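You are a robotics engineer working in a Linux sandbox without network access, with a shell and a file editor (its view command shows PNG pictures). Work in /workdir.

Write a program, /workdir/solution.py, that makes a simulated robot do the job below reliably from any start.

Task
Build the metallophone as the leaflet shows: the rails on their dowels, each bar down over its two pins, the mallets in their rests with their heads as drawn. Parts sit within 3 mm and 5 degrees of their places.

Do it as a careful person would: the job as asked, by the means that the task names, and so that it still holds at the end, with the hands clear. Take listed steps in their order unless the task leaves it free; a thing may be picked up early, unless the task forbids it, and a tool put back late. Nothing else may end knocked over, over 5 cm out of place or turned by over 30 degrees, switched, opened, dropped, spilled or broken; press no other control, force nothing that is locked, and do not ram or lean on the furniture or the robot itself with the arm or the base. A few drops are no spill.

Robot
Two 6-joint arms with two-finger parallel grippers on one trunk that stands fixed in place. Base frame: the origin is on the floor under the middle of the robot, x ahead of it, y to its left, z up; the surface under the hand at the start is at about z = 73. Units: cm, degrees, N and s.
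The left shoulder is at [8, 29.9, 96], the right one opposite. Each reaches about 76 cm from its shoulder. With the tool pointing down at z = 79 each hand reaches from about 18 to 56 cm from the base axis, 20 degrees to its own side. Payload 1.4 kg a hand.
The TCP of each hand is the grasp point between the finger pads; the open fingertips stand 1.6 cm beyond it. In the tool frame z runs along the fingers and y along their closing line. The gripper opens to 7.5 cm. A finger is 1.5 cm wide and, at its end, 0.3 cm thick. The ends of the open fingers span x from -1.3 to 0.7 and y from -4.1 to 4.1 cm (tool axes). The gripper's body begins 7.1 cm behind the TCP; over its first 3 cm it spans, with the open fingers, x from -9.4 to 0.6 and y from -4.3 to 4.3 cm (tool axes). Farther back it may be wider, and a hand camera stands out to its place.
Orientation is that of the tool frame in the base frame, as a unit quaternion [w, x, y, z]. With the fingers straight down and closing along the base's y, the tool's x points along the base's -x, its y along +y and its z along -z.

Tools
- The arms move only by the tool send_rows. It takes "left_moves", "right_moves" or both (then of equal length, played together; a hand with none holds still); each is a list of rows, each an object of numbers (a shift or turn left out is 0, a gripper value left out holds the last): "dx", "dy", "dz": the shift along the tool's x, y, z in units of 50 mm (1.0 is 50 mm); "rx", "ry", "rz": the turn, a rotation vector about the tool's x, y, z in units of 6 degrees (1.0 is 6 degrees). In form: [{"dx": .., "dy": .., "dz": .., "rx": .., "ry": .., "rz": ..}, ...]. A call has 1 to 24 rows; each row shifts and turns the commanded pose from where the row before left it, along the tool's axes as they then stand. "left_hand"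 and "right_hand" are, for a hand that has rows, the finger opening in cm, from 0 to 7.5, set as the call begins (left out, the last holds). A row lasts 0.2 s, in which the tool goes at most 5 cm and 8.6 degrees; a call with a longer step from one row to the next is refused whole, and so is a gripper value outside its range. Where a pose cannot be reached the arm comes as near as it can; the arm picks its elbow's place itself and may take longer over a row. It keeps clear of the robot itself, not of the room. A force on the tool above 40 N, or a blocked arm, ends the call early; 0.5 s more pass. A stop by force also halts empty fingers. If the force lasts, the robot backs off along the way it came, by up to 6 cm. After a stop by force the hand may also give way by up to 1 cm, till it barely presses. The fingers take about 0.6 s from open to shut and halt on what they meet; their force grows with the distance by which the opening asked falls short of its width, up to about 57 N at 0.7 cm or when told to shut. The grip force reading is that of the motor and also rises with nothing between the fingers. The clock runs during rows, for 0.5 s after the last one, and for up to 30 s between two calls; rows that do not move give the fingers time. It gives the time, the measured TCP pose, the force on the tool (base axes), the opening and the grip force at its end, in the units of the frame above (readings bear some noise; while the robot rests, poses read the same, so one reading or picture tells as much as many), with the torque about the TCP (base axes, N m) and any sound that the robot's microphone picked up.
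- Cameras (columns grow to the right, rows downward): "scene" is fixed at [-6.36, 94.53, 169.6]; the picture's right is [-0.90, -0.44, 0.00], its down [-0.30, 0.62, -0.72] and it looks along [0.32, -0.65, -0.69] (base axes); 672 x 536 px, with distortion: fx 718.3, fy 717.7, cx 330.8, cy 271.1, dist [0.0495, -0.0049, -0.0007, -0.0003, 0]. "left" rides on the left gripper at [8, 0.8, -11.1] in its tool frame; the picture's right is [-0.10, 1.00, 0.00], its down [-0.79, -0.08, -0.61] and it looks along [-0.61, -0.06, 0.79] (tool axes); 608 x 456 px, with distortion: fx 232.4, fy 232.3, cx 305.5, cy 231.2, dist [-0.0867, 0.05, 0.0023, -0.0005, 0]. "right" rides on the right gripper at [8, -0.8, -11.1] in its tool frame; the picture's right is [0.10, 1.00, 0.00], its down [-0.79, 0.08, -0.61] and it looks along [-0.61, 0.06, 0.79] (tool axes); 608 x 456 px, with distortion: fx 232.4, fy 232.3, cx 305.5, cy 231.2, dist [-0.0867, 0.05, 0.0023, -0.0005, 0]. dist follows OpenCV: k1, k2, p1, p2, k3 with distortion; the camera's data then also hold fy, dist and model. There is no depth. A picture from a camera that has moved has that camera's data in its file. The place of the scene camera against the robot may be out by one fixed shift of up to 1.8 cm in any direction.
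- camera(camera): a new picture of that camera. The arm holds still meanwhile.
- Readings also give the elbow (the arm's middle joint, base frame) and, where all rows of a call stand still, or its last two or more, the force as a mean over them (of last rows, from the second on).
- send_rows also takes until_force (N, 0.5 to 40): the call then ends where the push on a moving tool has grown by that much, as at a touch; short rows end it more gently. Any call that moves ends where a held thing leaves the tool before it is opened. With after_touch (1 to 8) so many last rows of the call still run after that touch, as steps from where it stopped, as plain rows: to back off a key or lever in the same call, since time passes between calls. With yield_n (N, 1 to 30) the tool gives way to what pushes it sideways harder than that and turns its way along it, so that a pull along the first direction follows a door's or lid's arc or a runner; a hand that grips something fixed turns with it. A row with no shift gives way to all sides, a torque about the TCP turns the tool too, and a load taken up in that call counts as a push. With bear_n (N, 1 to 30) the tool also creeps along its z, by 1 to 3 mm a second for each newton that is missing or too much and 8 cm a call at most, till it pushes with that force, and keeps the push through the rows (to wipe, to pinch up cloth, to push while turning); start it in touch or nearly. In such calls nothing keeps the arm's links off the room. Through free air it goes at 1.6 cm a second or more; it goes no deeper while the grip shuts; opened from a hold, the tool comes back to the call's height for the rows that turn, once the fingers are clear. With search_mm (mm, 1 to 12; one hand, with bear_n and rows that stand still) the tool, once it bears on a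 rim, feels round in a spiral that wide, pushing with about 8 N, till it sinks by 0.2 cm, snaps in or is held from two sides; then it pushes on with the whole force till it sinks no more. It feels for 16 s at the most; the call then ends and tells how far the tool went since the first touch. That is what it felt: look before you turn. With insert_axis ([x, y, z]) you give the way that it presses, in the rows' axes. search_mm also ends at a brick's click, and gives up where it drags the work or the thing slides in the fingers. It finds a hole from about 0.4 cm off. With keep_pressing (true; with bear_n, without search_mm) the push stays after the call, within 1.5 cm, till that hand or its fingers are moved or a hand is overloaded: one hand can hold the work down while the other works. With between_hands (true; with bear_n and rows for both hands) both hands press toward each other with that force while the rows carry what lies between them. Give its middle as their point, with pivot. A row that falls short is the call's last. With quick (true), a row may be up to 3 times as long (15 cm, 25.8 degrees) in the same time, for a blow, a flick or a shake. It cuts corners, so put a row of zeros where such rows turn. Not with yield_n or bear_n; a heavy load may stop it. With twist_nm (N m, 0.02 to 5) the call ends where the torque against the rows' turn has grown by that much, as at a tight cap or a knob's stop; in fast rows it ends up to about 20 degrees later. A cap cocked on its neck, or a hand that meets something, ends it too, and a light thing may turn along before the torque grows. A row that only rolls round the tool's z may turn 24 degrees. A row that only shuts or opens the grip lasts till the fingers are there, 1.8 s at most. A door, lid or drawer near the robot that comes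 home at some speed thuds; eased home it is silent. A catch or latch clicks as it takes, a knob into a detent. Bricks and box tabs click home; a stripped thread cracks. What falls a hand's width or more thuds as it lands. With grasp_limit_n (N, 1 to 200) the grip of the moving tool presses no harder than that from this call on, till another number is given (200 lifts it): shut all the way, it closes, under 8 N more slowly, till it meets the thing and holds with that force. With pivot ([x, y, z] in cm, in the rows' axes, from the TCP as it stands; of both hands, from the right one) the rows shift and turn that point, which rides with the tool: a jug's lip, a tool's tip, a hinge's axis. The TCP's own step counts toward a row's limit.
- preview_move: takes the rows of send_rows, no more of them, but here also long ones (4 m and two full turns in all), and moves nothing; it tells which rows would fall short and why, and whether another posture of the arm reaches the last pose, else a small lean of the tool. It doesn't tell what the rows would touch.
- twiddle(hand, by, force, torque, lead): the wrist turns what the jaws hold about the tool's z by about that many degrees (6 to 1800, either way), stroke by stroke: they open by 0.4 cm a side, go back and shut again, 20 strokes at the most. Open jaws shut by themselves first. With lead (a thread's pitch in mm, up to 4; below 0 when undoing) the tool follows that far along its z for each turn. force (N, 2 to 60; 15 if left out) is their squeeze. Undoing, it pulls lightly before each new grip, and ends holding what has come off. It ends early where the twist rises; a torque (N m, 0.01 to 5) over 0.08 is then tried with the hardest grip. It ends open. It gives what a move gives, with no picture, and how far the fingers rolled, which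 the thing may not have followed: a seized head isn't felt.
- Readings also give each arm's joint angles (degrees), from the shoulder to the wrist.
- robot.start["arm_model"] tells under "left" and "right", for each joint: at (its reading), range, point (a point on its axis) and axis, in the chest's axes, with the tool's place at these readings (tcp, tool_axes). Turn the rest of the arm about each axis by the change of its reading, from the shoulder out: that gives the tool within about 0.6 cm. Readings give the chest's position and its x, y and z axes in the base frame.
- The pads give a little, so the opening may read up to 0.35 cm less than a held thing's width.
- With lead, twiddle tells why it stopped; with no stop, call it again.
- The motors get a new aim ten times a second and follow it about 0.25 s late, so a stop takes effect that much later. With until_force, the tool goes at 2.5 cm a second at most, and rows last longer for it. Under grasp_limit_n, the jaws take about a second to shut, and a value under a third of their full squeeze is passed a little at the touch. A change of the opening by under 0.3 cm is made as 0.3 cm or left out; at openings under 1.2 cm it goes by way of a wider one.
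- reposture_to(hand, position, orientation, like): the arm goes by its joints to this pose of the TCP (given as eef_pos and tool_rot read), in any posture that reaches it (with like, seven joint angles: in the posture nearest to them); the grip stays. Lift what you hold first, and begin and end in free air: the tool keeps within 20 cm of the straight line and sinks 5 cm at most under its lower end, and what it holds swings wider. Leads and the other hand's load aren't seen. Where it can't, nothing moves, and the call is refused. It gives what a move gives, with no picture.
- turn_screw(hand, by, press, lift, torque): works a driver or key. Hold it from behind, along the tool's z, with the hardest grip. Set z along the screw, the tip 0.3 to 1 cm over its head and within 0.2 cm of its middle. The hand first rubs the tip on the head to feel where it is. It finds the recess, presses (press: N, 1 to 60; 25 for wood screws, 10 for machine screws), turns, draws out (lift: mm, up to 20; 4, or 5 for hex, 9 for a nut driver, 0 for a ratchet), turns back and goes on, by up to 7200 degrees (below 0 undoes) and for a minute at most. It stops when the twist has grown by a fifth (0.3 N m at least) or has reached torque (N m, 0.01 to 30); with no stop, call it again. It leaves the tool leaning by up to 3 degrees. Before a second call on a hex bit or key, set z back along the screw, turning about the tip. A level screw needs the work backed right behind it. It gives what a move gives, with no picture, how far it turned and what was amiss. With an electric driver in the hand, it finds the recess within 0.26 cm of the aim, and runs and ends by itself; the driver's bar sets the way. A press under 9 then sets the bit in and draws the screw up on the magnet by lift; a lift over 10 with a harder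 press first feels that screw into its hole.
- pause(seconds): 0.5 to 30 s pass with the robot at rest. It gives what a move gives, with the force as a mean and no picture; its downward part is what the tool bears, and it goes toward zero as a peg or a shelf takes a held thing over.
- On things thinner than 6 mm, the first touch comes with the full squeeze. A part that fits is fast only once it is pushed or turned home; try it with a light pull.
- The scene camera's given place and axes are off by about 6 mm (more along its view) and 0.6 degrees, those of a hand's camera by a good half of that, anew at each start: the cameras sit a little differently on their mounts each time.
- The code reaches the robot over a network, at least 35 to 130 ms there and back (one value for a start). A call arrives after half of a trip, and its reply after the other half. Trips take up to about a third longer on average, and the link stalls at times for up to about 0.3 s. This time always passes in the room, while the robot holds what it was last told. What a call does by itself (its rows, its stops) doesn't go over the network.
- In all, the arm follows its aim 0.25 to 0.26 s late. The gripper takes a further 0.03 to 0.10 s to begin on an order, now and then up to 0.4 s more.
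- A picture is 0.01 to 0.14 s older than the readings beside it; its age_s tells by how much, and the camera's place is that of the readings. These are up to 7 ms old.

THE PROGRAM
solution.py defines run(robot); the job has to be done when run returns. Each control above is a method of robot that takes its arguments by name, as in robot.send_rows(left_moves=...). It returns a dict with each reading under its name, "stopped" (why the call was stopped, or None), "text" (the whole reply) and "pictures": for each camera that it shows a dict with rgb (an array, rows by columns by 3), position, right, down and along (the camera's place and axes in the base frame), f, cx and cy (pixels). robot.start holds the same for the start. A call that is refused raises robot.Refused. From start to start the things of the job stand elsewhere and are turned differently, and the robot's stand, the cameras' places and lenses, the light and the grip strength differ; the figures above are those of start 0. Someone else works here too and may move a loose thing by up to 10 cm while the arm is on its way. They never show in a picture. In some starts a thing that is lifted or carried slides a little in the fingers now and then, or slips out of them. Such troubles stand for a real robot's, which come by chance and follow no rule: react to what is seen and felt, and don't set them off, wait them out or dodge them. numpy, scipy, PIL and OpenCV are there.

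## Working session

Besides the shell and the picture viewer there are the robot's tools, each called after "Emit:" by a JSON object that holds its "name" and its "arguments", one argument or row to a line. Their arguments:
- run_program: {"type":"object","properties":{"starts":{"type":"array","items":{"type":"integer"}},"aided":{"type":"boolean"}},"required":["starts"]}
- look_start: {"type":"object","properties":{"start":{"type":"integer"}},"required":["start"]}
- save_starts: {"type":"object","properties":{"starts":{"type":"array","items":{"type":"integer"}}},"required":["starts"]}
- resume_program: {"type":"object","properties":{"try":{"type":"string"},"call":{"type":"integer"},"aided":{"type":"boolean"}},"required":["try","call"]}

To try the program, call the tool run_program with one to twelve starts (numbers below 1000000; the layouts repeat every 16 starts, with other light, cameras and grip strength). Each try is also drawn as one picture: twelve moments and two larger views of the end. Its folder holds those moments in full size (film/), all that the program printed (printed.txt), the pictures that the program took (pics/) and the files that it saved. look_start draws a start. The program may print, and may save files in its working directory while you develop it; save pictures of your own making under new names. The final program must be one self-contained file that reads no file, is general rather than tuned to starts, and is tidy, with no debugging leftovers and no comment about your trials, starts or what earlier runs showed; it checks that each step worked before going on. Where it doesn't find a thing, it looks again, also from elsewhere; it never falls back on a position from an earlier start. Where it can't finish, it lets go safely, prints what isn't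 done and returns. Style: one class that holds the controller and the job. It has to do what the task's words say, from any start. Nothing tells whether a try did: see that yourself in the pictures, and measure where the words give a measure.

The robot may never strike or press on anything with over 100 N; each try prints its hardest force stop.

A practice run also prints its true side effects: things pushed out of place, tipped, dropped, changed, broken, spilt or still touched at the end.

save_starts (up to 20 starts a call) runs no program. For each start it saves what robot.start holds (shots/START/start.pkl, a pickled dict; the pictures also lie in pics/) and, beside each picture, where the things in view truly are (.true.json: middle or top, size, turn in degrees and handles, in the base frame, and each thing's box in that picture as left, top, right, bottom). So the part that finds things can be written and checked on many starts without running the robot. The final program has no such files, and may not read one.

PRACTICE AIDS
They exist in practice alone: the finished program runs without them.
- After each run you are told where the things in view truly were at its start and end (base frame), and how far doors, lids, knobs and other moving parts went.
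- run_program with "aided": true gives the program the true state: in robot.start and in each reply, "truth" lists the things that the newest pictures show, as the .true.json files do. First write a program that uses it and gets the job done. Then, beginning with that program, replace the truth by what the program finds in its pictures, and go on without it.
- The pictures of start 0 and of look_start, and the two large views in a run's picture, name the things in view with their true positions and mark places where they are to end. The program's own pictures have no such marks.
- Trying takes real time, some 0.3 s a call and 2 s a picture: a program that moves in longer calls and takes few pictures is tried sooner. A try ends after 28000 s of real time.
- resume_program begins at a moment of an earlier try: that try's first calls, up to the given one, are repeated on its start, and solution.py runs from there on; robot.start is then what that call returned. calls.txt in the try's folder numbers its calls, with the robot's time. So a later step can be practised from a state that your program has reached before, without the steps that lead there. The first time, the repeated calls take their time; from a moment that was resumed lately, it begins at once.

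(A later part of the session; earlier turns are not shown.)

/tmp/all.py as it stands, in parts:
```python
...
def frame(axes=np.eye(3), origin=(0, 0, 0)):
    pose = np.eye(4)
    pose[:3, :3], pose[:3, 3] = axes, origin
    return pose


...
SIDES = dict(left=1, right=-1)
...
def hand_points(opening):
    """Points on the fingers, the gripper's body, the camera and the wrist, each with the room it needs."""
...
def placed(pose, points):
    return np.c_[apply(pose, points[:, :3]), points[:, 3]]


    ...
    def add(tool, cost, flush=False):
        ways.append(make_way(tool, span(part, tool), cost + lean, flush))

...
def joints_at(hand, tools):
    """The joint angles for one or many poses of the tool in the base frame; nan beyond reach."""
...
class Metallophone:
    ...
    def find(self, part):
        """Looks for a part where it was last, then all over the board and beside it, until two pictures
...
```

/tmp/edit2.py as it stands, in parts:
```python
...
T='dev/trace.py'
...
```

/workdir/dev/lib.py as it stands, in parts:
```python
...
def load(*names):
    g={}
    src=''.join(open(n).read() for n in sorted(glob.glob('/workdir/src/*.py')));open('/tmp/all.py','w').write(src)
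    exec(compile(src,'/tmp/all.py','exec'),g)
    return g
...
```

```bash
cd /workdir && grep -vE "^\s*[0-9]+ +[0-9]+ +(spot .*(bar|mallet)|guesses)" runs/026_start95/printed.txt | sed 's/cam [0-9./]* d[0-9./]* box [0-9.]* [-0-9.,]*//' | cut -c1-170 | head -130
```

```text
 13   25   spot rail 1.00 [-13.08   0.02   0.  ] 90 slope -0 bank 0 11
 13   25   spot rail 0.97 [-7.87  0.02 -0.  ] 90 slope -0 bank 0 11
 13   25 ROUTE rail right final c4 t5/5 l28/17   0s
 15   57   recheck False  0.64 [ 0.  0.  0.  0.  0. -0.]
 15   57 FIND rail [-7.87  0.02 -0.  ]
 21   74   spot rail 0.95 [-6.05  5.13 -0.  ] 90 slope -0 bank 0 18
 21   74  PICK FAILED 7.5
 21   74 ROUTE rail right final c2 t0/0 l38/16   0s
 24   90   recheck True  0.84 0.84 [ 0.01  0.   -0.   -0.    0.   -0.02]
 26   93   recheck True cam 0.77/955 d0.02/0.1 0.84 0.84 [ 0.   -0.   -0.   -0.    0.   -0.02]
 29  100   shut True 4.06 amiss [ 0.   -0.04  0.05] 
 31  102   watch True w4.06 cam 0.77/1003 d0.05/0.1 0.62 0.61 slip 0.18/0.3  F1
 31  102  route rail right final c0 t1/0 l39/16   0s
 32  106 DROPPING rail [11.9   0.29  6.72] bank -0
 34  109   TRAVEL FAILED [12.19 -3.79  9.76]
 34  109  SEAT FAILED
 34  109 DROPPED 0.0
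 36  113 FIND rail [12.24  0.2   6.73]
   !! 85 None clock: 297.2 left_eef_pos: [25.75, 39.65, 97.83] left_tool_rot: [0.071, 0.013, 0.997, 0.005] left_ft_force: [-0.2, -0.6, 0.0] left_wrist_torque: [0.0, 0.01,
 85  297   TRAVEL FAILED [-22.19 -14.76  15.8 ]
   !! 97 None clock: 332.6 left_eef_pos: [11.06, 38.9, 89.96] left_tool_rot: [0.071, -0.231, 0.97, 0.028] left_ft_force: [0.7, 0.3, 0.8] left_wrist_torque: [0.01, 0.04, 0
 97  333   TRAVEL FAILED [-21.21  39.93  15.6 ]
102  345  NOT FOUND
102  345 FIND rail None
   !! 103 None clock: 349.8 left_eef_pos: [25.88, 39.89, 97.9] left_tool_rot: [0.075, 0.014, 0.997, 0.008] left_ft_force: [-0.5, 0.1, -0.3] left_wrist_torque: [-0.02, -0.
103  350   TRAVEL FAILED [-1.75  1.51 15.8 ]
   !! 150 None clock: 571.5 left_eef_pos: [18.54, 27.8, 94.21] left_tool_rot: [0.064, 0.134, 0.989, -0.004] left_ft_force: [0.4, 0.4, -0.2] left_wrist_torque: [-0.01, 0.0
150  572   TRAVEL FAILED [-22.4   14.01  15.61]
   !! 161 None clock: 600.9 left_eef_pos: [13.58, 40.92, 89.68] left_tool_rot: [0.061, 0.272, 0.96, -0.022] left_ft_force: [0.1, -1.5, -0.7] left_wrist_torque: [0.02, 0.0
161  601   TRAVEL FAILED [-22.4   42.01  15.61]
   !! 162 None clock: 601.9 left_eef_pos: [13.5, 40.88, 89.66] left_tool_rot: [0.06, 0.271, 0.96, -0.022] left_ft_force: [0.5, 0.2, 0.2] left_wrist_torque: [0.03, 0.01, 0
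162  602   TRAVEL FAILED [-20.18  40.73  15.75]
165  608   spot rail 0.72 [  0.5 -26.4   2. ] 97 slope 8 bank 62 147
165  608 ROUTE rail right final c3 t16/16 l10/10   0s
168  617   recheck False cam 0.75/608 d0.07/0.1 0.37 [-0.  0. -0.  0. -0.  0.]
168  617 FIND rail [  0.5 -26.4   2. ]
   !! 192 None clock: 711.5 left_eef_pos: [23.43, 27.73, 89.62] left_tool_rot: [0.079, 0.017, 0.997, 0.004] left_ft_force: [-0.2, -0.3, 2.0] left_wrist_torque: [0.01, 0.0
192  712   TRAVEL FAILED [-12.09  28.81  15.61]
   !! 193 None clock: 713.0 left_eef_pos: [23.37, 27.67, 89.6] left_tool_rot: [0.078, 0.021, 0.997, 0.004] left_ft_force: [0.6, 0.9, 0.4] left_wrist_torque: [-0.01, -0.02
193  713   TRAVEL FAILED [-11.69  31.71  15.61]
   !! 199 None clock: 732.1 left_eef_pos: [25.83, 39.97, 97.77] left_tool_rot: [0.069, 0.018, 0.997, 0.009] left_ft_force: [1.1, -0.5, -0.8] left_wrist_torque: [0.03, -0.
199  732   TRAVEL FAILED [ 11.73 -13.57  15.79]
   !! 200 None clock: 733.3 left_eef_pos: [25.83, 39.97, 97.77] left_tool_rot: [0.069, 0.018, 0.997, 0.009] left_ft_force: [-1.2, -0.6, -0.4] left_wrist_torque: [0.02, -0
200  733   TRAVEL FAILED [ 14.34 -13.57  15.96]
   !! 201 None clock: 734.8 left_eef_pos: [25.84, 39.98, 97.78] left_tool_rot: [0.069, 0.018, 0.997, 0.009] left_ft_force: [-1.1, -0.2, -0.1] left_wrist_torque: [0.01, 0.
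201  735   TRAVEL FAILED [-22.27 -13.57  15.79]
   !! 212 None clock: 767.5 left_eef_pos: [13.95, 39.54, 89.69] left_tool_rot: [0.065, 0.014, 0.998, 0.003] left_ft_force: [0.5, -1.5, -0.6] left_wrist_torque: [0.05, -0.
212  768   TRAVEL FAILED [-22.09  40.81  15.61]
   !! 213 None clock: 768.5 left_eef_pos: [13.76, 39.48, 89.68] left_tool_rot: [0.062, 0.016, 0.998, 0.002] left_ft_force: [-0.6, -0.9, -1.3] left_wrist_torque: [0.01, -0
213  768   TRAVEL FAILED [-19.52  40.81  15.75]
213  768  NOT FOUND
213  768  PICK FAILED 7.46
213  768 FIND rail None
225  815    locate failed left cam none
225  815    locate failed left cam none
225  815    locate failed left cam none
   !! 257 None clock: 926.4 left_eef_pos: [25.97, 39.91, 97.77] left_tool_rot: [0.069, 0.014, 0.998, 0.003] left_ft_force: [0.9, 0.5, 0.8] left_wrist_torque: [0.0, 0.01, 
   !! 263 None clock: 946.2 left_eef_pos: [25.57, 39.83, 97.94] left_tool_rot: [0.072, 0.013, 0.997, 0.005] left_ft_force: [-0.3, 0.4, -0.6] left_wrist_torque: [0.01, 0.0
263  946   TRAVEL FAILED [ 11.82 -42.76  15.79]
   !! 264 None clock: 947.2 left_eef_pos: [25.57, 39.84, 97.94] left_tool_rot: [0.072, 0.013, 0.997, 0.005] left_ft_force: [-0.6, -1.1, 0.2] left_wrist_torque: [0.01, 0.0
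264  947   TRAVEL FAILED [ 14.07 -41.46  15.96]
   !! 265 None clock: 948.5 left_eef_pos: [25.57, 39.84, 97.95] left_tool_rot: [0.072, 0.013, 0.997, 0.005] left_ft_force: [0.3, -0.4, 0.0] left_wrist_torque: [-0.01, 0.0
   !! 268 None clock: 954.0 left_eef_pos: [44.29, 38.73, 89.57] left_tool_rot: [0.073, -0.239, 0.968, 0.029] left_ft_force: [-0.8, -0.1, 0.4] left_wrist_torque: [-0.01, 0
   !! 269 None clock: 956.7 left_eef_pos: [21.49, 38.76, 89.52] left_tool_rot: [0.066, -0.244, 0.967, 0.034] left_ft_force: [1.3, 0.2, 0.8] left_wrist_torque: [0.03, -0.0
269  957   TRAVEL FAILED [-21.21  39.92  15.61]
   !! 270 None clock: 957.9 left_eef_pos: [21.5, 38.77, 89.51] left_tool_rot: [0.066, -0.245, 0.967, 0.034] left_ft_force: [0.9, -0.2, 0.4] left_wrist_torque: [0.01, 0.0,
   !! 271 None clock: 958.9 left_eef_pos: [21.16, 38.74, 89.52] left_tool_rot: [0.066, -0.244, 0.967, 0.034] left_ft_force: [1.1, -0.1, -0.5] left_wrist_torque: [0.02, -0
271  959   TRAVEL FAILED [-18.99  41.21  15.75]
   !! 273 None clock: 962.8 left_eef_pos: [25.78, 40.0, 97.85] left_tool_rot: [0.07, 0.013, 0.997, 0.005] left_ft_force: [0.8, 0.3, 0.2] left_wrist_torque: [-0.02, 0.0, 0
273  963   TRAVEL FAILED [-22.18 -42.76  15.79]
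   !! 274 None clock: 964.0 left_eef_pos: [25.78, 40.01, 97.85] left_tool_rot: [0.07, 0.013, 0.997, 0.004] left_ft_force: [-0.6, 0.2, -0.7] left_wrist_torque: [0.01, 0.0,
274  964   TRAVEL FAILED [-19.93 -41.46  15.96]
274  964   spot rail 0.74 [15.77 45.48  0.57] 74 slope 3 bank 0 222
274  964 ROUTE rail left final c3 t25/25 l30/15   0s
   !! 275 None clock: 965.5 left_eef_pos: [25.78, 40.01, 97.85] left_tool_rot: [0.07, 0.013, 0.997, 0.004] left_ft_force: [-0.3, -0.6, 0.0] left_wrist_torque: [0.01, 0.02
277  969   recheck False  0.16 [ 0. -0.  0.  0. -0. -0.]
277  969 FIND rail [15.77 45.48  0.57]
   !! 278 None clock: 970.9 left_eef_pos: [44.77, 36.87, 81.51] left_tool_rot: [0.205, 0.149, 0.967, 0.002] left_ft_force: [-0.3, -0.2, 0.3] left_wrist_torque: [0.0, 0.03
   !! 282 None clock: 977.2 left_eef_pos: [45.09, 44.04, 89.24] left_tool_rot: [0.073, 0.275, 0.958, -0.023] left_ft_force: [-0.6, 0.5, 0.8] left_wrist_torque: [-0.03, -0
   !! 285 None clock: 986.2 left_eef_pos: [37.23, 48.88, 84.24] left_tool_rot: [0.387, 0.248, 0.881, -0.11] left_ft_force: [0.4, -0.1, -1.0] left_wrist_torque: [0.01, -0.
287  991    locate failed left cam 0.78/65 d0.00/0.0
287  991    locate failed left cam 0.81/68 d0.00/0.0
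287  991    locate failed left cam 0.80/69 d0.00/0.0
   !! 288 None clock: 992.7 left_eef_pos: [44.91, 40.47, 89.0] left_tool_rot: [0.156, -0.361, 0.916, 0.076] left_ft_force: [-1.6, 0.0, -0.1] left_wrist_torque: [0.02, -0.
   !! 291 None clock: 1004.6 left_eef_pos: [36.43, 29.03, 89.2] left_tool_rot: [0.071, 0.264, 0.962, -0.013] left_ft_force: [1.2, -0.5, -0.6] left_wrist_torque: [-0.01, -
   !! 294 None clock: 1009.8 left_eef_pos: [19.13, 29.21, 89.71] left_tool_rot: [0.074, 0.276, 0.958, -0.019] left_ft_force: [1.5, 0.8, 0.2] left_wrist_torque: [0.02, -0.
   !! 297 None clock: 1021.1 left_eef_pos: [35.95, 9.0, 89.39] left_tool_rot: [0.074, 0.275, 0.959, -0.018] left_ft_force: [0.0, 0.7, -0.7] left_wrist_torque: [0.04, -0.0
   !! 312 None clock: 1071.9 left_eef_pos: [13.74, 40.92, 89.75] left_tool_rot: [0.059, 0.274, 0.96, -0.02] left_ft_force: [1.5, 0.2, 0.5] left_wrist_torque: [0.02, -0.01
312 1072   TRAVEL FAILED [-22.4   42.01  15.61]
   !! 313 None clock: 1072.9 left_eef_pos: [13.76, 40.95, 89.76] left_tool_rot: [0.06, 0.274, 0.96, -0.019] left_ft_force: [0.7, 0.3, 0.0] left_wrist_torque: [0.03, 0.02,
313 1073   TRAVEL FAILED [-20.18  40.73  15.75]
   !! 314 None clock: 1074.2 left_eef_pos: [13.99, 40.71, 89.75] left_tool_rot: [0.06, 0.274, 0.96, -0.021] left_ft_force: [-0.1, 0.5, 0.6] left_wrist_torque: [0.05, 0.02
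314 1074   TRAVEL FAILED [11.6  14.01 15.61]
   !! 315 None clock: 1075.2 left_eef_pos: [13.99, 40.7, 89.75] left_tool_rot: [0.06, 0.274, 0.96, -0.022] left_ft_force: [0.0, 1.4, 0.9] left_wrist_torque: [0.06, -0.01,
315 1075   TRAVEL FAILED [ 9.43 15.27 15.03]
   !! 316 None clock: 1076.5 left_eef_pos: [13.98, 40.7, 89.75] left_tool_rot: [0.06, 0.274, 0.96, -0.022] left_ft_force: [0.4, 1.7, -0.5] left_wrist_torque: [0.05, 0.02,
316 1076   TRAVEL FAILED [-22.4   14.01  15.61]
328 1117   spot rail 0.73 [  0.99 -19.7    2.2 ] 93 slope 6 bank 67 284
328 1117  PICK FAILED 7.5
328 1117 ROUTE rail right final c2 t17/17 l12/12   0s
331 1128   recheck False  0.36 [-0.  0.  0.  0.  0. -0.]
331 1128 FIND rail [  0.99 -19.7    2.2 ]
   !! 357 None clock: 1217.2 left_eef_pos: [23.56, 27.68, 89.5] left_tool_rot: [0.08, 0.012, 0.997, 0.003] left_ft_force: [2.2, 0.7, 1.5] left_wrist_torque: [0.03, -0.05,
357 1217   TRAVEL FAILED [-12.09  28.81  15.61]
   !! 358 None clock: 1218.6 left_eef_pos: [23.48, 27.73, 89.52] left_tool_rot: [0.079, 0.019, 0.997, 0.004] left_ft_force: [0.4, 0.1, 0.2] left_wrist_torque: [-0.03, 0.0
358 1219   TRAVEL FAILED [-11.69  31.71  15.61]
   !! 366 None clock: 1238.8 left_eef_pos: [25.82, 39.9, 97.85] left_tool_rot: [0.071, 0.019, 0.997, 0.011] left_ft_force: [-1.0, -0.1, 0.0] left_wrist_torque: [0.04, -0.
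366 1239   TRAVEL FAILED [-22.24 -42.56  15.79]
   !! 367 None clock: 1240.2 left_eef_pos: [25.82, 39.9, 97.85] left_tool_rot: [0.071, 0.019, 0.997, 0.011] left_ft_force: [-0.3, -0.3, -0.4] left_wrist_torque: [0.01, -0
367 1240   TRAVEL FAILED [-19.88 -41.46  15.96]
   !! 368 None clock: 1241.5 left_eef_pos: [25.82, 39.9, 97.86] left_tool_rot: [0.071, 0.019, 0.997, 0.011] left_ft_force: [-0.3, -0.3, 0.4] left_wrist_torque: [0.02, 0.0
   !! 371 None clock: 1247.8 left_eef_pos: [43.33, 11.66, 89.82] left_tool_rot: [0.081, 0.017, 0.997, 0.002] left_ft_force: [-0.6, 0.4, -1.4] left_wrist_torque: [-0.05, 0
   !! 374 None clock: 1255.7 left_eef_pos: [9.76, 11.63, 89.55] left_tool_rot: [0.084, 0.017, 0.996, 0.006] left_ft_force: [1.1, 0.5, -0.2] left_wrist_torque: [-0.04, 0.0
   !! 377 None clock: 1262.5 left_eef_pos: [43.45, 40.13, 89.9] left_tool_rot: [0.076, 0.015, 0.997, 0.015] left_ft_force: [-1.6, -0.2, -0.4] left_wrist_torque: [0.0, -0.
   !! 378 None clock: 1265.5 left_eef_pos: [13.84, 39.83, 89.83] left_tool_rot: [0.065, 0.015, 0.998, 0.003] left_ft_force: [1.1, -0.3, 0.1] left_wrist_torque: [-0.02, 0.
378 1266   TRAVEL FAILED [-22.09  40.81  15.61]
   !! 379 None clock: 1266.8 left_eef_pos: [13.84, 39.83, 89.83] left_tool_rot: [0.065, 0.015, 0.998, 0.003] left_ft_force: [0.7, 0.3, 0.5] left_wrist_torque: [0.04, 0.02
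   !! 380 None clock: 1267.8 left_eef_pos: [13.8, 39.78, 89.8] left_tool_rot: [0.064, 0.015, 0.998, 0.003] left_ft_force: [0.3, 0.3, 0.4] left_wrist_torque: [0.01, -0.01,
380 1268   TRAVEL FAILED [-19.52  40.81  15.75]
380 1268  NOT FOUND
380 1268  PICK FAILED 7.5
380 1268 ROUTE rail right STOP [-6.  0.  0.] 90 c13 t30/30 l31/18   4s
383 1278   recheck True cam 0.78/263 d0.11/0.1 0.84 0.83 [-0.03 -0.02  0.    0.   -0.    0.02]
385 1281   recheck True cam 0.77/163 d0.05/0.3 0.83 0.83 [-0.01  0.01 -0.   -0.    0.   -0.01]
388 1287   shut True 4.06 amiss [0.16 0.03 0.03] 
390 1289   watch True w4.06 cam 0.77/194 d0.06/0.1 0.82 slip 0.16/0.3  F1
390 1289  route rail right STOP [-6. -8.  0.] 90 c10 t30/30 l27/24   2s
391 1293 DROPPING rail [-8.8  -4.75  2.94] bank -1
393 1296   TRAVEL FAILED [-5.2  -8.    6.79]
393 1296 DROPPED 0.0
```

View /workdir/runs/026_start95/film.png

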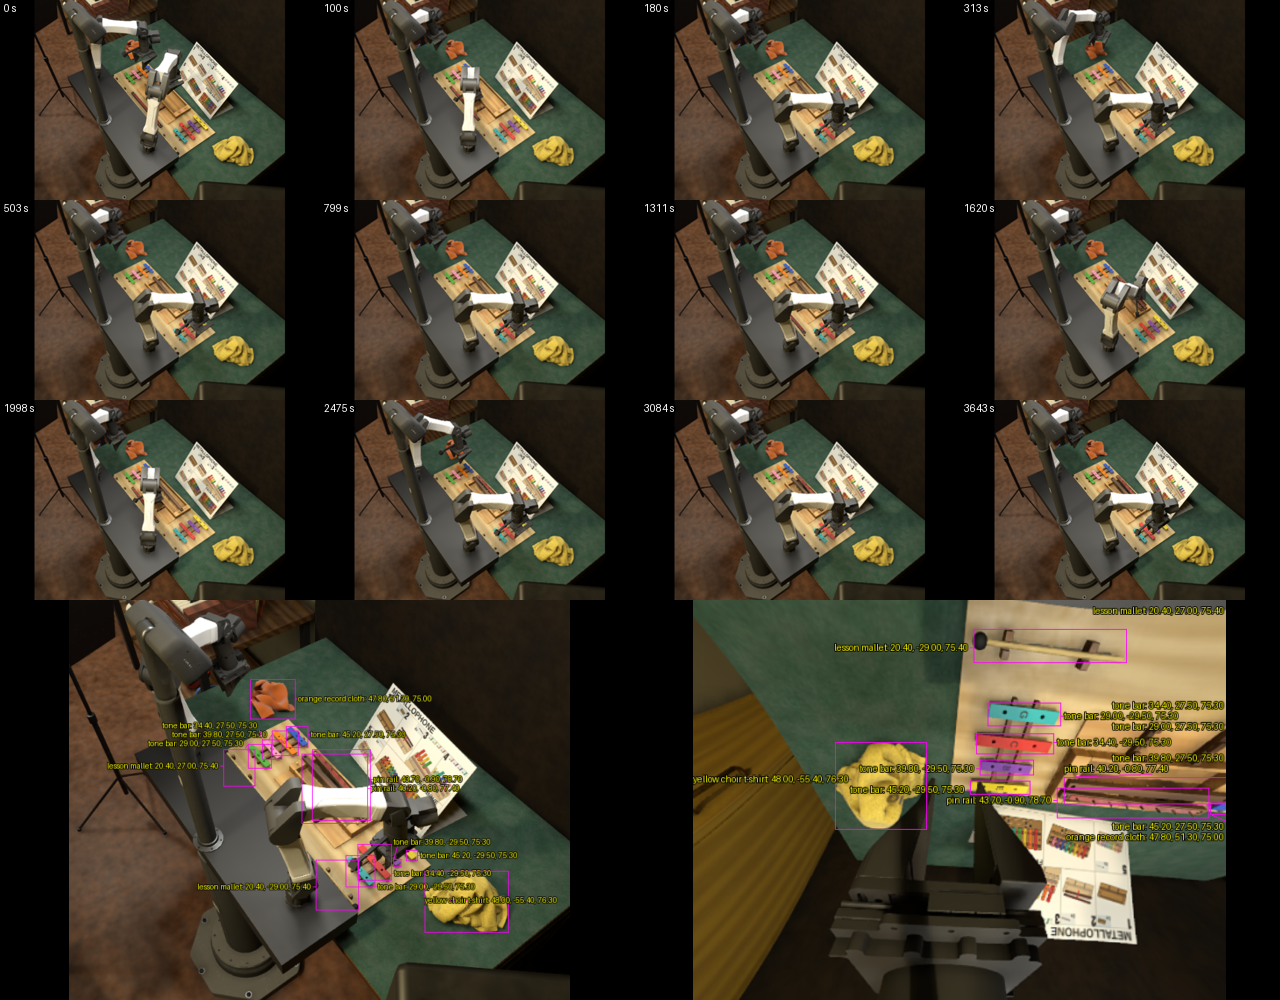

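```bash
cd /workdir && python - <<'E'
import pickle,re,numpy as np,cv2
st,log=pickle.load(open('runs/026_start95/log.pkl','rb'))
for n in(85,97,103,199,200,257,263,273,291,294):
    k,a,r=log[n-1];t=r['text'];i=t.find('out of reach')
    print(n,[(x,len(v)) for x,v in a.items() if 'moves' in x],r['right_eef_pos'],r['left_eef_pos'],'|',t[max(0,i-160):i+260].replace('\n',' ')[-330:])
ims=[]
for n in(38,40,42,1209,1212,1214):
    k,a,r=log[n-1]
    if k=='camera':
        im=np.ascontiguousarray(r['pictures'][a['camera']]['rgb'][:,:,::-1]);im=(255*(im/255.)**.75).astype(np.uint8);cv2.putText(im,str(n),(5,25),0,.8,(0,255,255),2);ims.append(im)
    else:print(n,k)
while len(ims)%3:ims.append(ims[0]*0)
cv2.imwrite('v/a.png',np.vstack([np.hstack(ims[i:i+3]) for i in range(0,len(ims),3)]))
E
```

```text
85 [('right_moves', 22)] [18.47, -28.68, 94.27] [25.75, 39.65, 97.83] | 5.1, 68.3, 89.9, -9.2] right_elbow: [-5.9, -31.89, 118.39] right hand out of reach, approached as far as the arm can: row 11 (row 11: the arm would meet the robot's body; short by 2.1 cm and 2.0 degrees) right joints allow a turn about the tool's z of: [0.0, -50.0] chest position: [0.0, -0.0, 96.0] chest axes: [[1.0, 0.0, 0.0], 
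97 [('left_moves', 10)] [26.06, -40.3, 98.01] [11.06, 38.9, 89.96] | 47.6, 63.0, 87.1, -27.0] left_elbow: [-2.59, 18.19, 116.59] left hand out of reach, approached as far as the arm can: row 8 (row 8: the arm would meet the robot's body; short by 0.7 cm and 1.0 degrees) right_eef_pos: [26.06, -40.3, 98.01] right_tool_rot: [0.079, -0.042, 0.996, -0.018] right_ft_force: [0.3, 0.1, -0.9] right_wrist
103 [('right_moves', 24)] [9.12, -43.59, 90.25] [25.88, 39.89, 97.9] | 3.7, 68.2, 82.4, -100.9] right_elbow: [1.81, -19.3, 118.7] right hand out of reach, approached as far as the arm can: row 3 (row 3: the arm would meet the robot's body; short by 0.3 cm and 0.0 degrees) right joints allow a turn about the tool's z of: [100.0, 0.0] chest position: [0.0, -0.0, 96.0] chest axes: [[1.0, 0.0, 0.0], [0
199 [('right_moves', 24)] [10.07, -42.9, 89.76] [25.83, 39.97, 97.77] | 4.4, 66.5, 82.3, -92.2] right_elbow: [0.91, -19.9, 118.78] right hand out of reach, approached as far as the arm can: row 4 (row 4: the arm would meet the robot's body; short by 0.5 cm and 0.0 degrees) right joints allow a turn about the tool's z of: [90.0, 0.0] chest position: [0.0, -0.0, 96.0] chest axes: [[1.0, 0.0, 0.0], [0.
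200 [('right_moves', 24)] [10.05, -42.9, 89.76] [25.83, 39.97, 97.77] | .4, 66.6, 82.3, -92.3] right_elbow: [0.99, -19.92, 118.79] right hand out of reach, approached as far as the arm can: row 3 (row 3: the arm would meet the robot's body; short by 0.8 cm and 0.0 degrees) right joints allow a turn about the tool's z of: [90.0, 0.0] chest position: [0.0, -0.0, 96.0] chest axes: [[1.0, 0.0, 0.0], [0.
257 [('right_moves', 22)] [12.55, -19.73, 91.18] [25.97, 39.91, 97.77] | 2.4, 62.6, 96.3, 27.1] right_elbow: [-0.79, -40.41, 118.1] right hand out of reach, approached as far as the arm can: row 7 (row 7: the arm would meet the robot's body; short by 1.7 cm and 2.0 degrees) right joints allow a turn about the tool's z of: [20.0, 0.0] chest position: [0.0, -0.0, 96.0] chest axes: [[1.0, 0.0, 0.0], [0.
263 [('right_moves', 18)] [12.59, -19.73, 91.21] [25.57, 39.83, 97.94] | 2.3, 62.7, 96.3, 27.1] right_elbow: [-0.82, -40.3, 118.11] right hand out of reach, approached as far as the arm can: row 2 (row 2: the arm would meet the robot's body; short by 0.4 cm and 0.0 degrees) right joints allow a turn about the tool's z of: [20.0, 0.0] chest position: [0.0, -0.0, 96.0] chest axes: [[1.0, 0.0, 0.0], [0.
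273 [('right_moves', 24)] [12.62, -19.81, 91.28] [25.78, 40.0, 97.85] | .3, 62.8, 96.3, 26.7] right_elbow: [-0.92, -40.29, 118.11] right hand out of reach, approached as far as the arm can: row 4 (row 4: the arm would meet the robot's body; short by 0.5 cm and 0.0 degrees) right joints allow a turn about the tool's z of: [20.0, 0.0] chest position: [0.0, -0.0, 96.0] chest axes: [[1.0, 0.0, 0.0], [0.
291 [('right_moves', 19)] [12.64, -19.8, 91.32] [36.43, 29.03, 89.2] | .2, 62.9, 96.2, 26.7] right_elbow: [-0.92, -40.29, 118.11] right hand out of reach, approached as far as the arm can: row 3 (row 3: the arm would meet the robot's body; short by 0.7 cm and 1.0 degrees) right joints allow a turn about the tool's z of: [20.0, 0.0] chest position: [0.0, -0.0, 96.0] chest axes: [[1.0, 0.0, 0.0], [0.
294 [('right_moves', 19)] [12.59, -19.85, 91.32] [19.13, 29.21, 89.71] | 2.2, 63.1, 96.3, 27.0] right_elbow: [-0.88, -40.41, 118.1] right hand out of reach, approached as far as the arm can: row 3 (row 3: the arm would meet the robot's body; short by 0.7 cm and 1.0 degrees) right joints allow a turn about the tool's z of: [20.0, 0.0] chest position: [0.0, -0.0, 96.0] chest axes: [[1.0, 0.0, 0.0], [0.
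42 send_rows
```

View /workdir/v/a.png

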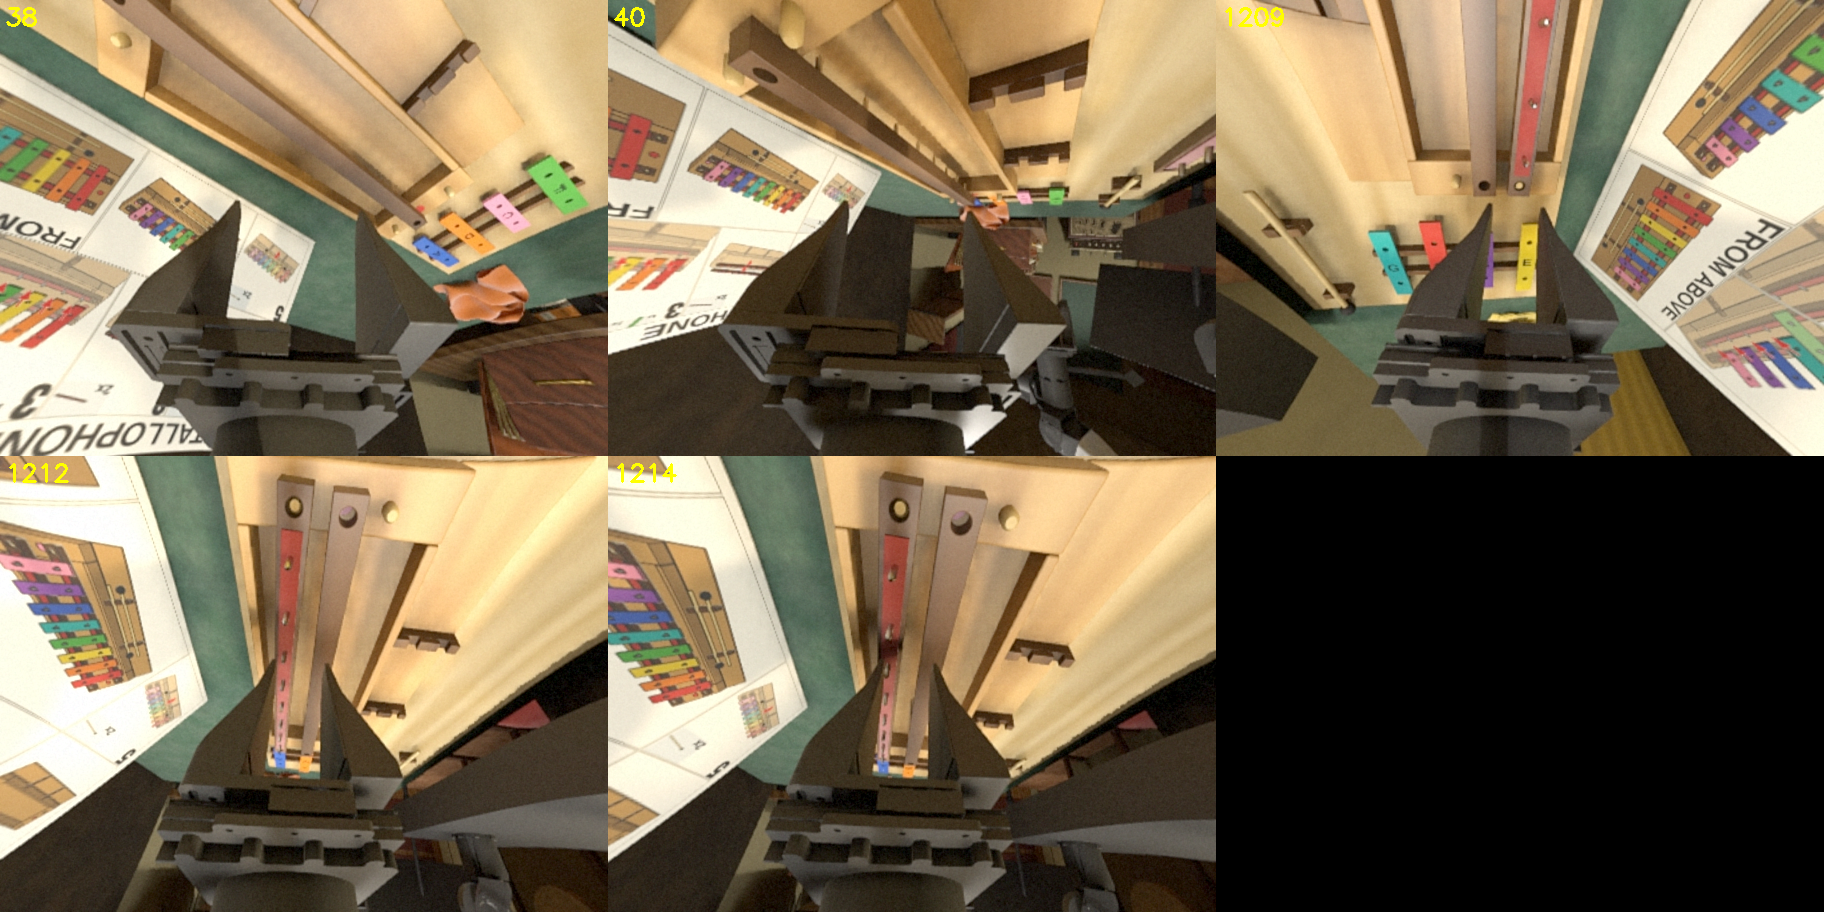

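```bash
cd /workdir && grep -E "LOWER FAILED|ROUTE|BOX MOVED|confirm" runs/026_start84/printed.txt | sed 's/cam [0-9./]* d[0-9./]* //' | cut -c1-110 | awk '{printf "%s\n",$0}' | grep -B2 -A2 -E "LOWER FAILED|BOX" | head -50
cat > dev/t36.py <<'E'
from t25 import *
import re
H=hand_points(7.5)
def dist(hand,r):
    w,*xyz=r[hand+'_tool_rot'];T=frame(Rotation.from_quat([*xyz,w]).as_matrix(),r[hand+'_eef_pos']);P=placed(T,H)
    d=np.hypot(P[:,0]-6,P[:,1]-30*SIDES[hand]);i=d.argmin();j=joints_at(hand,T)
    return d[i],P[i,2],np.hypot(T[0,3]-6,T[1,3]-30*SIDES[hand]),j
st,log=pickle.load(open('/workdir/runs/026_start95/log.pkl','rb'));seen=set()
for n,(k,a,r) in enumerate(log,1):
    m=re.search(r'(left|right) hand out of reach[^(]*\(row \d+: ([^;]*);',r['text'])
    if m:
        key=tuple(np.round(np.array(r[m[1]+'_eef_pos'])/2))
        if key not in seen:seen.add(key);d=dist(m[1],r);print(n,m[1],m[2][-16:],'%.1f z%.0f tcp %.1f'%d[:3],d[3].round())
for f in sorted(glob.glob('/workdir/runs/02[35]_*/log.pkl'))+['/workdir/runs/026_start84/log.pkl','/workdir/runs/026_start89/log.pkl']:
    st,log=pickle.load(open(f,'rb'));D=[dist(h,r) for k,a,r in log if k=='send_rows' for h in SIDES if h+'_moves' in a]
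    d=min(D,key=lambda d:d[0]);print(f[14:25],'%.1f z%.0f tcp %.1f'%d[:3],d[3].round(),'max elbow %.0f'%np.nanmax([d[3][2] for d in D]),'min shoulder %.0f'%np.nanmin([d[3][1] for d in D]))
E
cd dev; python t36.py
```

```text
111  267 ROUTE red bar right STOP [-12. -12.   0.] -60 c10 t10/10 l33/21   17s
130  327 ROUTE red bar left final c4 t21/29 l13/33   0s
136  345    BOX MOVED box 0.65 1.2,0.7,0.2
157  382   confirm red bar True True box 0.78 1.4,0.3,0.3 0.81 0.81 [-0.2 -0.2 -0.  -0.2 -0.1 -0. ]
157  382 ROUTE orange bar left final c0 t15/15 l22/16   0s
--
482 1110 ROUTE mallet left final c0 t10/10 l21/24   0s
502 1155 ROUTE mallet left final c0 t10/10 l28/24   0s
539 1208   LOWER FAILED
557 1231   LOWER FAILED
577 1256   LOWER FAILED
601 1285   LOWER FAILED
624 1313   LOWER FAILED
648 1340   LOWER FAILED
672 1367   LOWER FAILED
685 1385   confirm mallet True True box 0.70 -0.6,-0.7,-0.0 0.85 0.85 [ 0.5  0.4 -0.  -0.4  0.4 -0. ]
685 1385 ROUTE mallet right final c0 t10/10 l23/16   0s
705 1430 ROUTE mallet right final c0 t14/10 l23/15   0s
738 1481   LOWER FAILED
758 1507   LOWER FAILED
774 1528   LOWER FAILED
798 1558   LOWER FAILED
827 1594   LOWER FAILED
853 1627   LOWER FAILED
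875 1654   LOWER FAILED
896 1684   confirm mallet True True box 0.75 0.4,1.2,0.0 0.78 0.78 [0.5 0.3 0.1 0.2 0.3 0. ]
BRIEF {'ROUTE': 24, 'TRAVEL FAILED': 12, 'SEAT FAILED': 11, 'DROPPED': 12, 'FIND': 12, 'STOP': 6, 'BOX MOVED':
85 right the robot's body 0.1 z106 tcp 12.5 [  9. -32. 135.  68.   0.  -9.]
97 left the robot's body 3.0 z103 tcp 10.2 [ 54. -39. 148.  63.  -3.  27.]
103 right the robot's body 6.8 z97 tcp 13.9 [ -68.  -31.  144.   68.    8. -101.]
150 left the robot's body 0.6 z107 tcp 12.7 [-11. -30. 134.  68.   0.   4.]
161 left the robot's body 7.0 z96 tcp 13.3 [ 46. -30. 145.  64.  -7.  78.]
192 left the robot's body 5.1 z102 tcp 17.6 [ -7. -18. 138.  51.   1.  -5.]
199 right the robot's body 7.0 z96 tcp 13.5 [-63. -30. 144.  67.   8. -92.]
257 right the robot's body 3.7 z100 tcp 12.2 [ 57. -33. 142.  63.  -6.  27.]
269 left the robot's body 5.5 z102 tcp 17.8 [ 28. -16. 137.  51.   2.  -0.]
366 right the robot's body 6.8 z96 tcp 12.9 [ 67. -28. 143.  64.  -8.  61.]
932 right the robot's body 6.8 z100 tcp 12.9 [-27. -29. 144.  61.   4. -51.]
1076 right the robot's body 2.6 z104 tcp 15.3 [ -8. -25. 138.  58.   0. -12.]
1077 right the robot's body 2.6 z104 tcp 15.3 [ -7. -25. 137.  58.  -0. -11.]
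1100 left the robot's body 6.3 z102 tcp 12.3 [ 45. -33. 141.  66.  -5.  47.]
1105 right the robot's body 6.8 z97 tcp 13.6 [-69. -30. 144.  68.   8. -98.]
023_start48 10.0 z105 tcp 24.8 [-13. -24. 124.  51.  21. -27.] max elbow 156 min shoulder -36
023_start51 10.1 z110 tcp 21.7 [ 24.  -9. 113.  70.  -5.  22.] max elbow 133 min shoulder -15
025_start65 10.4 z110 tcp 22.2 [-25. -10. 113.  68.   4. -24.] max elbow 140 min shoulder -15
025_start66 10.2 z111 tcp 21.2 [ 21. -10. 113.  71.  -3.  25.] max elbow 127 min shoulder -15
025_start68 9.9 z110 tcp 22.0 [-24. -12. 115.  67.   3. -23.] max elbow 130 min shoulder -14
025_start73 10.0 z109 tcp 22.3 [-24. -11. 115.  66.   4. -23.] max elbow 148 min shoulder -14
025_start75 7.2 z102 tcp 19.7 [-44. -13. 133.  51.  -1.   5.] max elbow 149 min shoulder -15
025_start76 10.3 z111 tcp 21.9 [ 24.  -9. 112.  70.  -5.  22.] max elbow 154 min shoulder -15
025_start77 9.9 z111 tcp 21.7 [ 22. -10. 113.  70.  -2.  21.] max elbow 141 min shoulder -15
025_start78 9.3 z109 tcp 22.0 [-22. -13. 116.  65.   3. -20.] max elbow 142 min shoulder -15
026_start84 9.9 z109 tcp 22.1 [-23. -12. 115.  67.   3. -23.] max elbow 144 min shoulder -16
026_start89 9.3 z109 tcp 22.4 [ 25. -14. 116.  64.  -7.  21.] max elbow 154 min shoulder -14
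```

```bash
cd /workdir && p(){ awk -v a=$2 -v b=$3 '$1+0>=a && $1+0<=b' runs/$1/printed.txt | sed 's/cam [0-9./]* d[0-9./]* box [0-9.]* [-0-9.,]*//' | cut -c1-140; echo; }; p 026_start84 502 545; p 026_start84 674 685;  p 026_start84 716 740; awk '/ROUTE mallet/{f=1} f' runs/026_start89/printed.txt | grep -E "off|confirm" | sed 's/cam [0-9./]* d[0-9./]* box [0-9.]* [-0-9.,]*//' | cut -c1-140 | head -22
```

```text
502 1155   guesses 502  
502 1155   spot mallet 0.94 [0.35 2.91 2.9 ] 90 slope -0 bank 0 502
502 1155 ROUTE mallet left final c0 t10/10 l28/24   0s
504 1163   recheck True  0.84 0.84 [-0.05  0.41  0.   -0.    0.   -0.47]
506 1166   recheck True  0.82 0.82 [ 0.    0.01 -0.   -0.   -0.   -0.02]
509 1173   shut True 0.57 amiss [-0.03 -0.09  0.08] 
511 1175   watch True w0.57  0.82 slip 0.11/0.3  F1
511 1175  route mallet left final c0 t10/10 l28/24   0s
513 1178   watch True w0.57  0.74 slip 0.08/0.0 off [ 2.4  0.6 32.1  2.   0.6 32.3] F3
515 1181   watch True w0.57  0.81 slip 0.05/0.1 off [-1.5 -1.5 14.7 -1.8 -1.5 14.8] F1
517 1184   watch True w0.57  0.82 slip 0.04/0.2 off [ 0.6 -1.3 11.6  0.5 -1.3 12.5] F1
519 1187   watch True w0.57  0.83 slip 0.03/0.2 off [ 1.2  0.9 11.5  1.2  0.9 12. ] F1
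521 1190   watch True w0.57  0.83 slip 0.03/0.2 off [0.2 0.6 9.5 0.2 0.6 9.7] F3
521 1190   lower
523 1192   watch True w0.57  0.84 slip 0.02/0.2 off [0.6 0.3 3.3 0.7 0.3 4.3] F1
525 1195   watch True w0.57  0.84 slip 0.02/0.2 off [1.  0.  1.5 1.1 0.  3.3] F2
527 1196   watch True w0.57  0.84 slip 0.03/0.1 off [ 1.  -0.   1.6  1.1  0.   3.7] F4
529 1198   watch True w0.57  0.84 slip 0.03/0.1 off [0.9 0.1 1.7 0.9 0.1 4.3] F4
531 1200   watch True w0.57  0.80 slip 0.02/0.1 off [0.9 0.  1.8 0.9 0.1 4.9] F3
533 1202   watch True w0.57  0.80 slip 0.02/0.1 off [ 0.9 -0.   1.9  0.9  0.   5.2] F4
535 1204   watch True w0.57  0.80 slip 0.02/0.1 off [ 0.9 -0.1  1.8  1.  -0.   5.4] F6
537 1206   watch True w0.57  0.80 slip 0.02/0.0 off [ 1.  -0.   2.   1.1  0.   5.5] F6
539 1208   watch True w0.57  0.82 slip 0.01/0.1 off [ 0.9 -0.   1.9  0.9  0.1  6.1] F7
539 1208   LOWER FAILED
541 1211   watch True w0.57  0.84 slip 0.02/0.0 off [-1.1  1.2  3.7 -1.   1.3  7.2] F2
543 1214   watch True w0.57  0.84 slip 0.04/0.1 off [-2.3 -1.8 15.3 -2.8 -1.8 15.6] F1
545 1217   watch True w0.57  0.83 slip 0.02/0.1 off [ 0.   0.2 11.2 -0.2  0.2 11.6] F1
545 1217   lower

674 1370   watch True w0.57  0.85 slip 0.01/0.0 off [-1.2  0.8  3.5 -0.6  0.8  6.1] F0
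676 1373   watch True w0.57  0.86 slip 0.02/0.0 off [-1.  -1.3 16.3 -1.1 -1.3 16.7] F1
678 1376   watch True w0.57  0.84 slip 0.01/0.1 off [ 0.4  0.5 10.8 -0.   0.5 10.7] F1
678 1376   lower
680 1379   watch True w0.57  0.85 slip 0.01/0.2 off [0.7 0.2 4.5 0.5 0.2 4.7] F2
682 1381   watch True w0.57  0.84 slip 0.04/0.4 off [0.7 0.4 1.5 0.5 0.4 2.8] F3
685 1385   confirm mallet True True  0.85 0.85 [ 0.5  0.4 -0.  -0.4  0.4 -0. ]
685 1385 ROUTE mallet right final c0 t10/10 l23/16   0s

716 1454   watch True w0.57  0.76 slip 0.07/0.2 off [ 2.7  0.4 31.3  2.   0.4 32.9] F2
718 1457   watch True w0.57  0.81 slip 0.05/0.3 off [ 1.4 -2.  16.8  1.5 -2.  17.4] F2
720 1460   watch True w0.57  0.81 slip 0.04/0.3 off [ 0.6  1.4 12.1  0.4  1.4 13. ] F1
722 1463   watch True w0.57  0.81 slip 0.05/0.2 off [-1.1  0.3  9.2 -1.3  0.3  9.8] F1
724 1466   watch True w0.57  0.80 slip 0.04/0.3 off [ 0.  -0.4 10.5  0.1 -0.4 10.6] F2
724 1466   lower
726 1469   watch True w0.57  0.81 slip 0.03/0.2 off [0.7 0.3 4.2 0.7 0.3 5. ] F2
728 1471   watch True w0.57  0.80 slip 0.01/0.3 off [0.8 0.3 3.3 0.7 0.3 4.7] F2
730 1473   watch True w0.57  0.79 slip 0.01/0.4 off [0.6 0.3 1.9 0.6 0.3 4.5] F4
732 1475   watch True w0.57  0.80 slip 0.03/0.2 off [0.6 0.3 1.8 0.6 0.3 5.1] F5
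734 1477   watch True w0.57  0.80 slip 0.03/0.2 off [0.5 0.3 1.8 0.5 0.3 5.8] F5
736 1479   watch True w0.57  0.80 slip 0.04/0.1 off [0.6 0.3 2.  0.5 0.2 6.5] F6
738 1481   watch True w0.57  0.79 slip 0.04/0.0 off [0.7 0.3 2.2 0.6 0.2 6.9] F6
738 1481   LOWER FAILED
740 1485   watch True w0.57  0.79 slip 0.03/0.1 off [-1.5 -1.5  5.5 -1.3 -1.6  9.3] F0

680 1530   watch True w0.54  0.71 0.72 slip 0.07/0.6 off [ 1.9 -2.5 30.3  1.2 -2.4 32.6] F2
682 1533   watch True w0.54  0.80 slip 0.01/0.3 off [-1.4 -3.3 15.2 -2.3 -3.3 17. ] F1
684 1536   watch True w0.54  0.82 slip 0.03/0.3 off [ 0.7 -0.1  9.4  1.  -0.1  9.9] F1
686 1538   watch True w0.57  0.79 slip 0.03/0.2 off [-0.3  1.1  3.  -0.   1.1  3.8] F1
688 1540   watch True w0.57  0.82 slip 0.03/0.2 off [-0.2  1.1  0.2 -0.   1.1  1.4] F1
690 1542   watch True w0.57  0.81 slip 0.02/0.3 off [-0.3  0.9  0.1  0.1  1.   1.9] F1
693 1546   confirm mallet True True  0.80 0.80 [ 0.3  1.6 -0.  -0.9  1.6  0. ]
725 1612   watch True w0.54  0.78 slip 0.01/0.1 off [ 5.2 -1.2 32.6  5.8 -1.2 33. ] F1
727 1615   watch True w0.54  0.79 slip 0.02/0.1 off [ 1.1  0.6 18.2  0.9  0.6 18. ] F1
729 1618   watch True w0.54  0.79 slip 0.02/0.0 off [ 0.3 -0.5 10.7  0.4 -0.5 11. ] F1
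731 1620   watch True w0.54  0.83 slip 0.01/0.1 off [-1.  -0.8  2.1 -0.7 -0.8  2.5] F3
733 1622   watch True w0.54  0.83 slip 0.00/0.1 off [-0.2  0.1  1.7 -0.3  0.1  2.6] F3
736 1626   confirm mallet True True  0.80 0.80 [-0.4  0.2  0.  -0.7  0.2  0. ]
```

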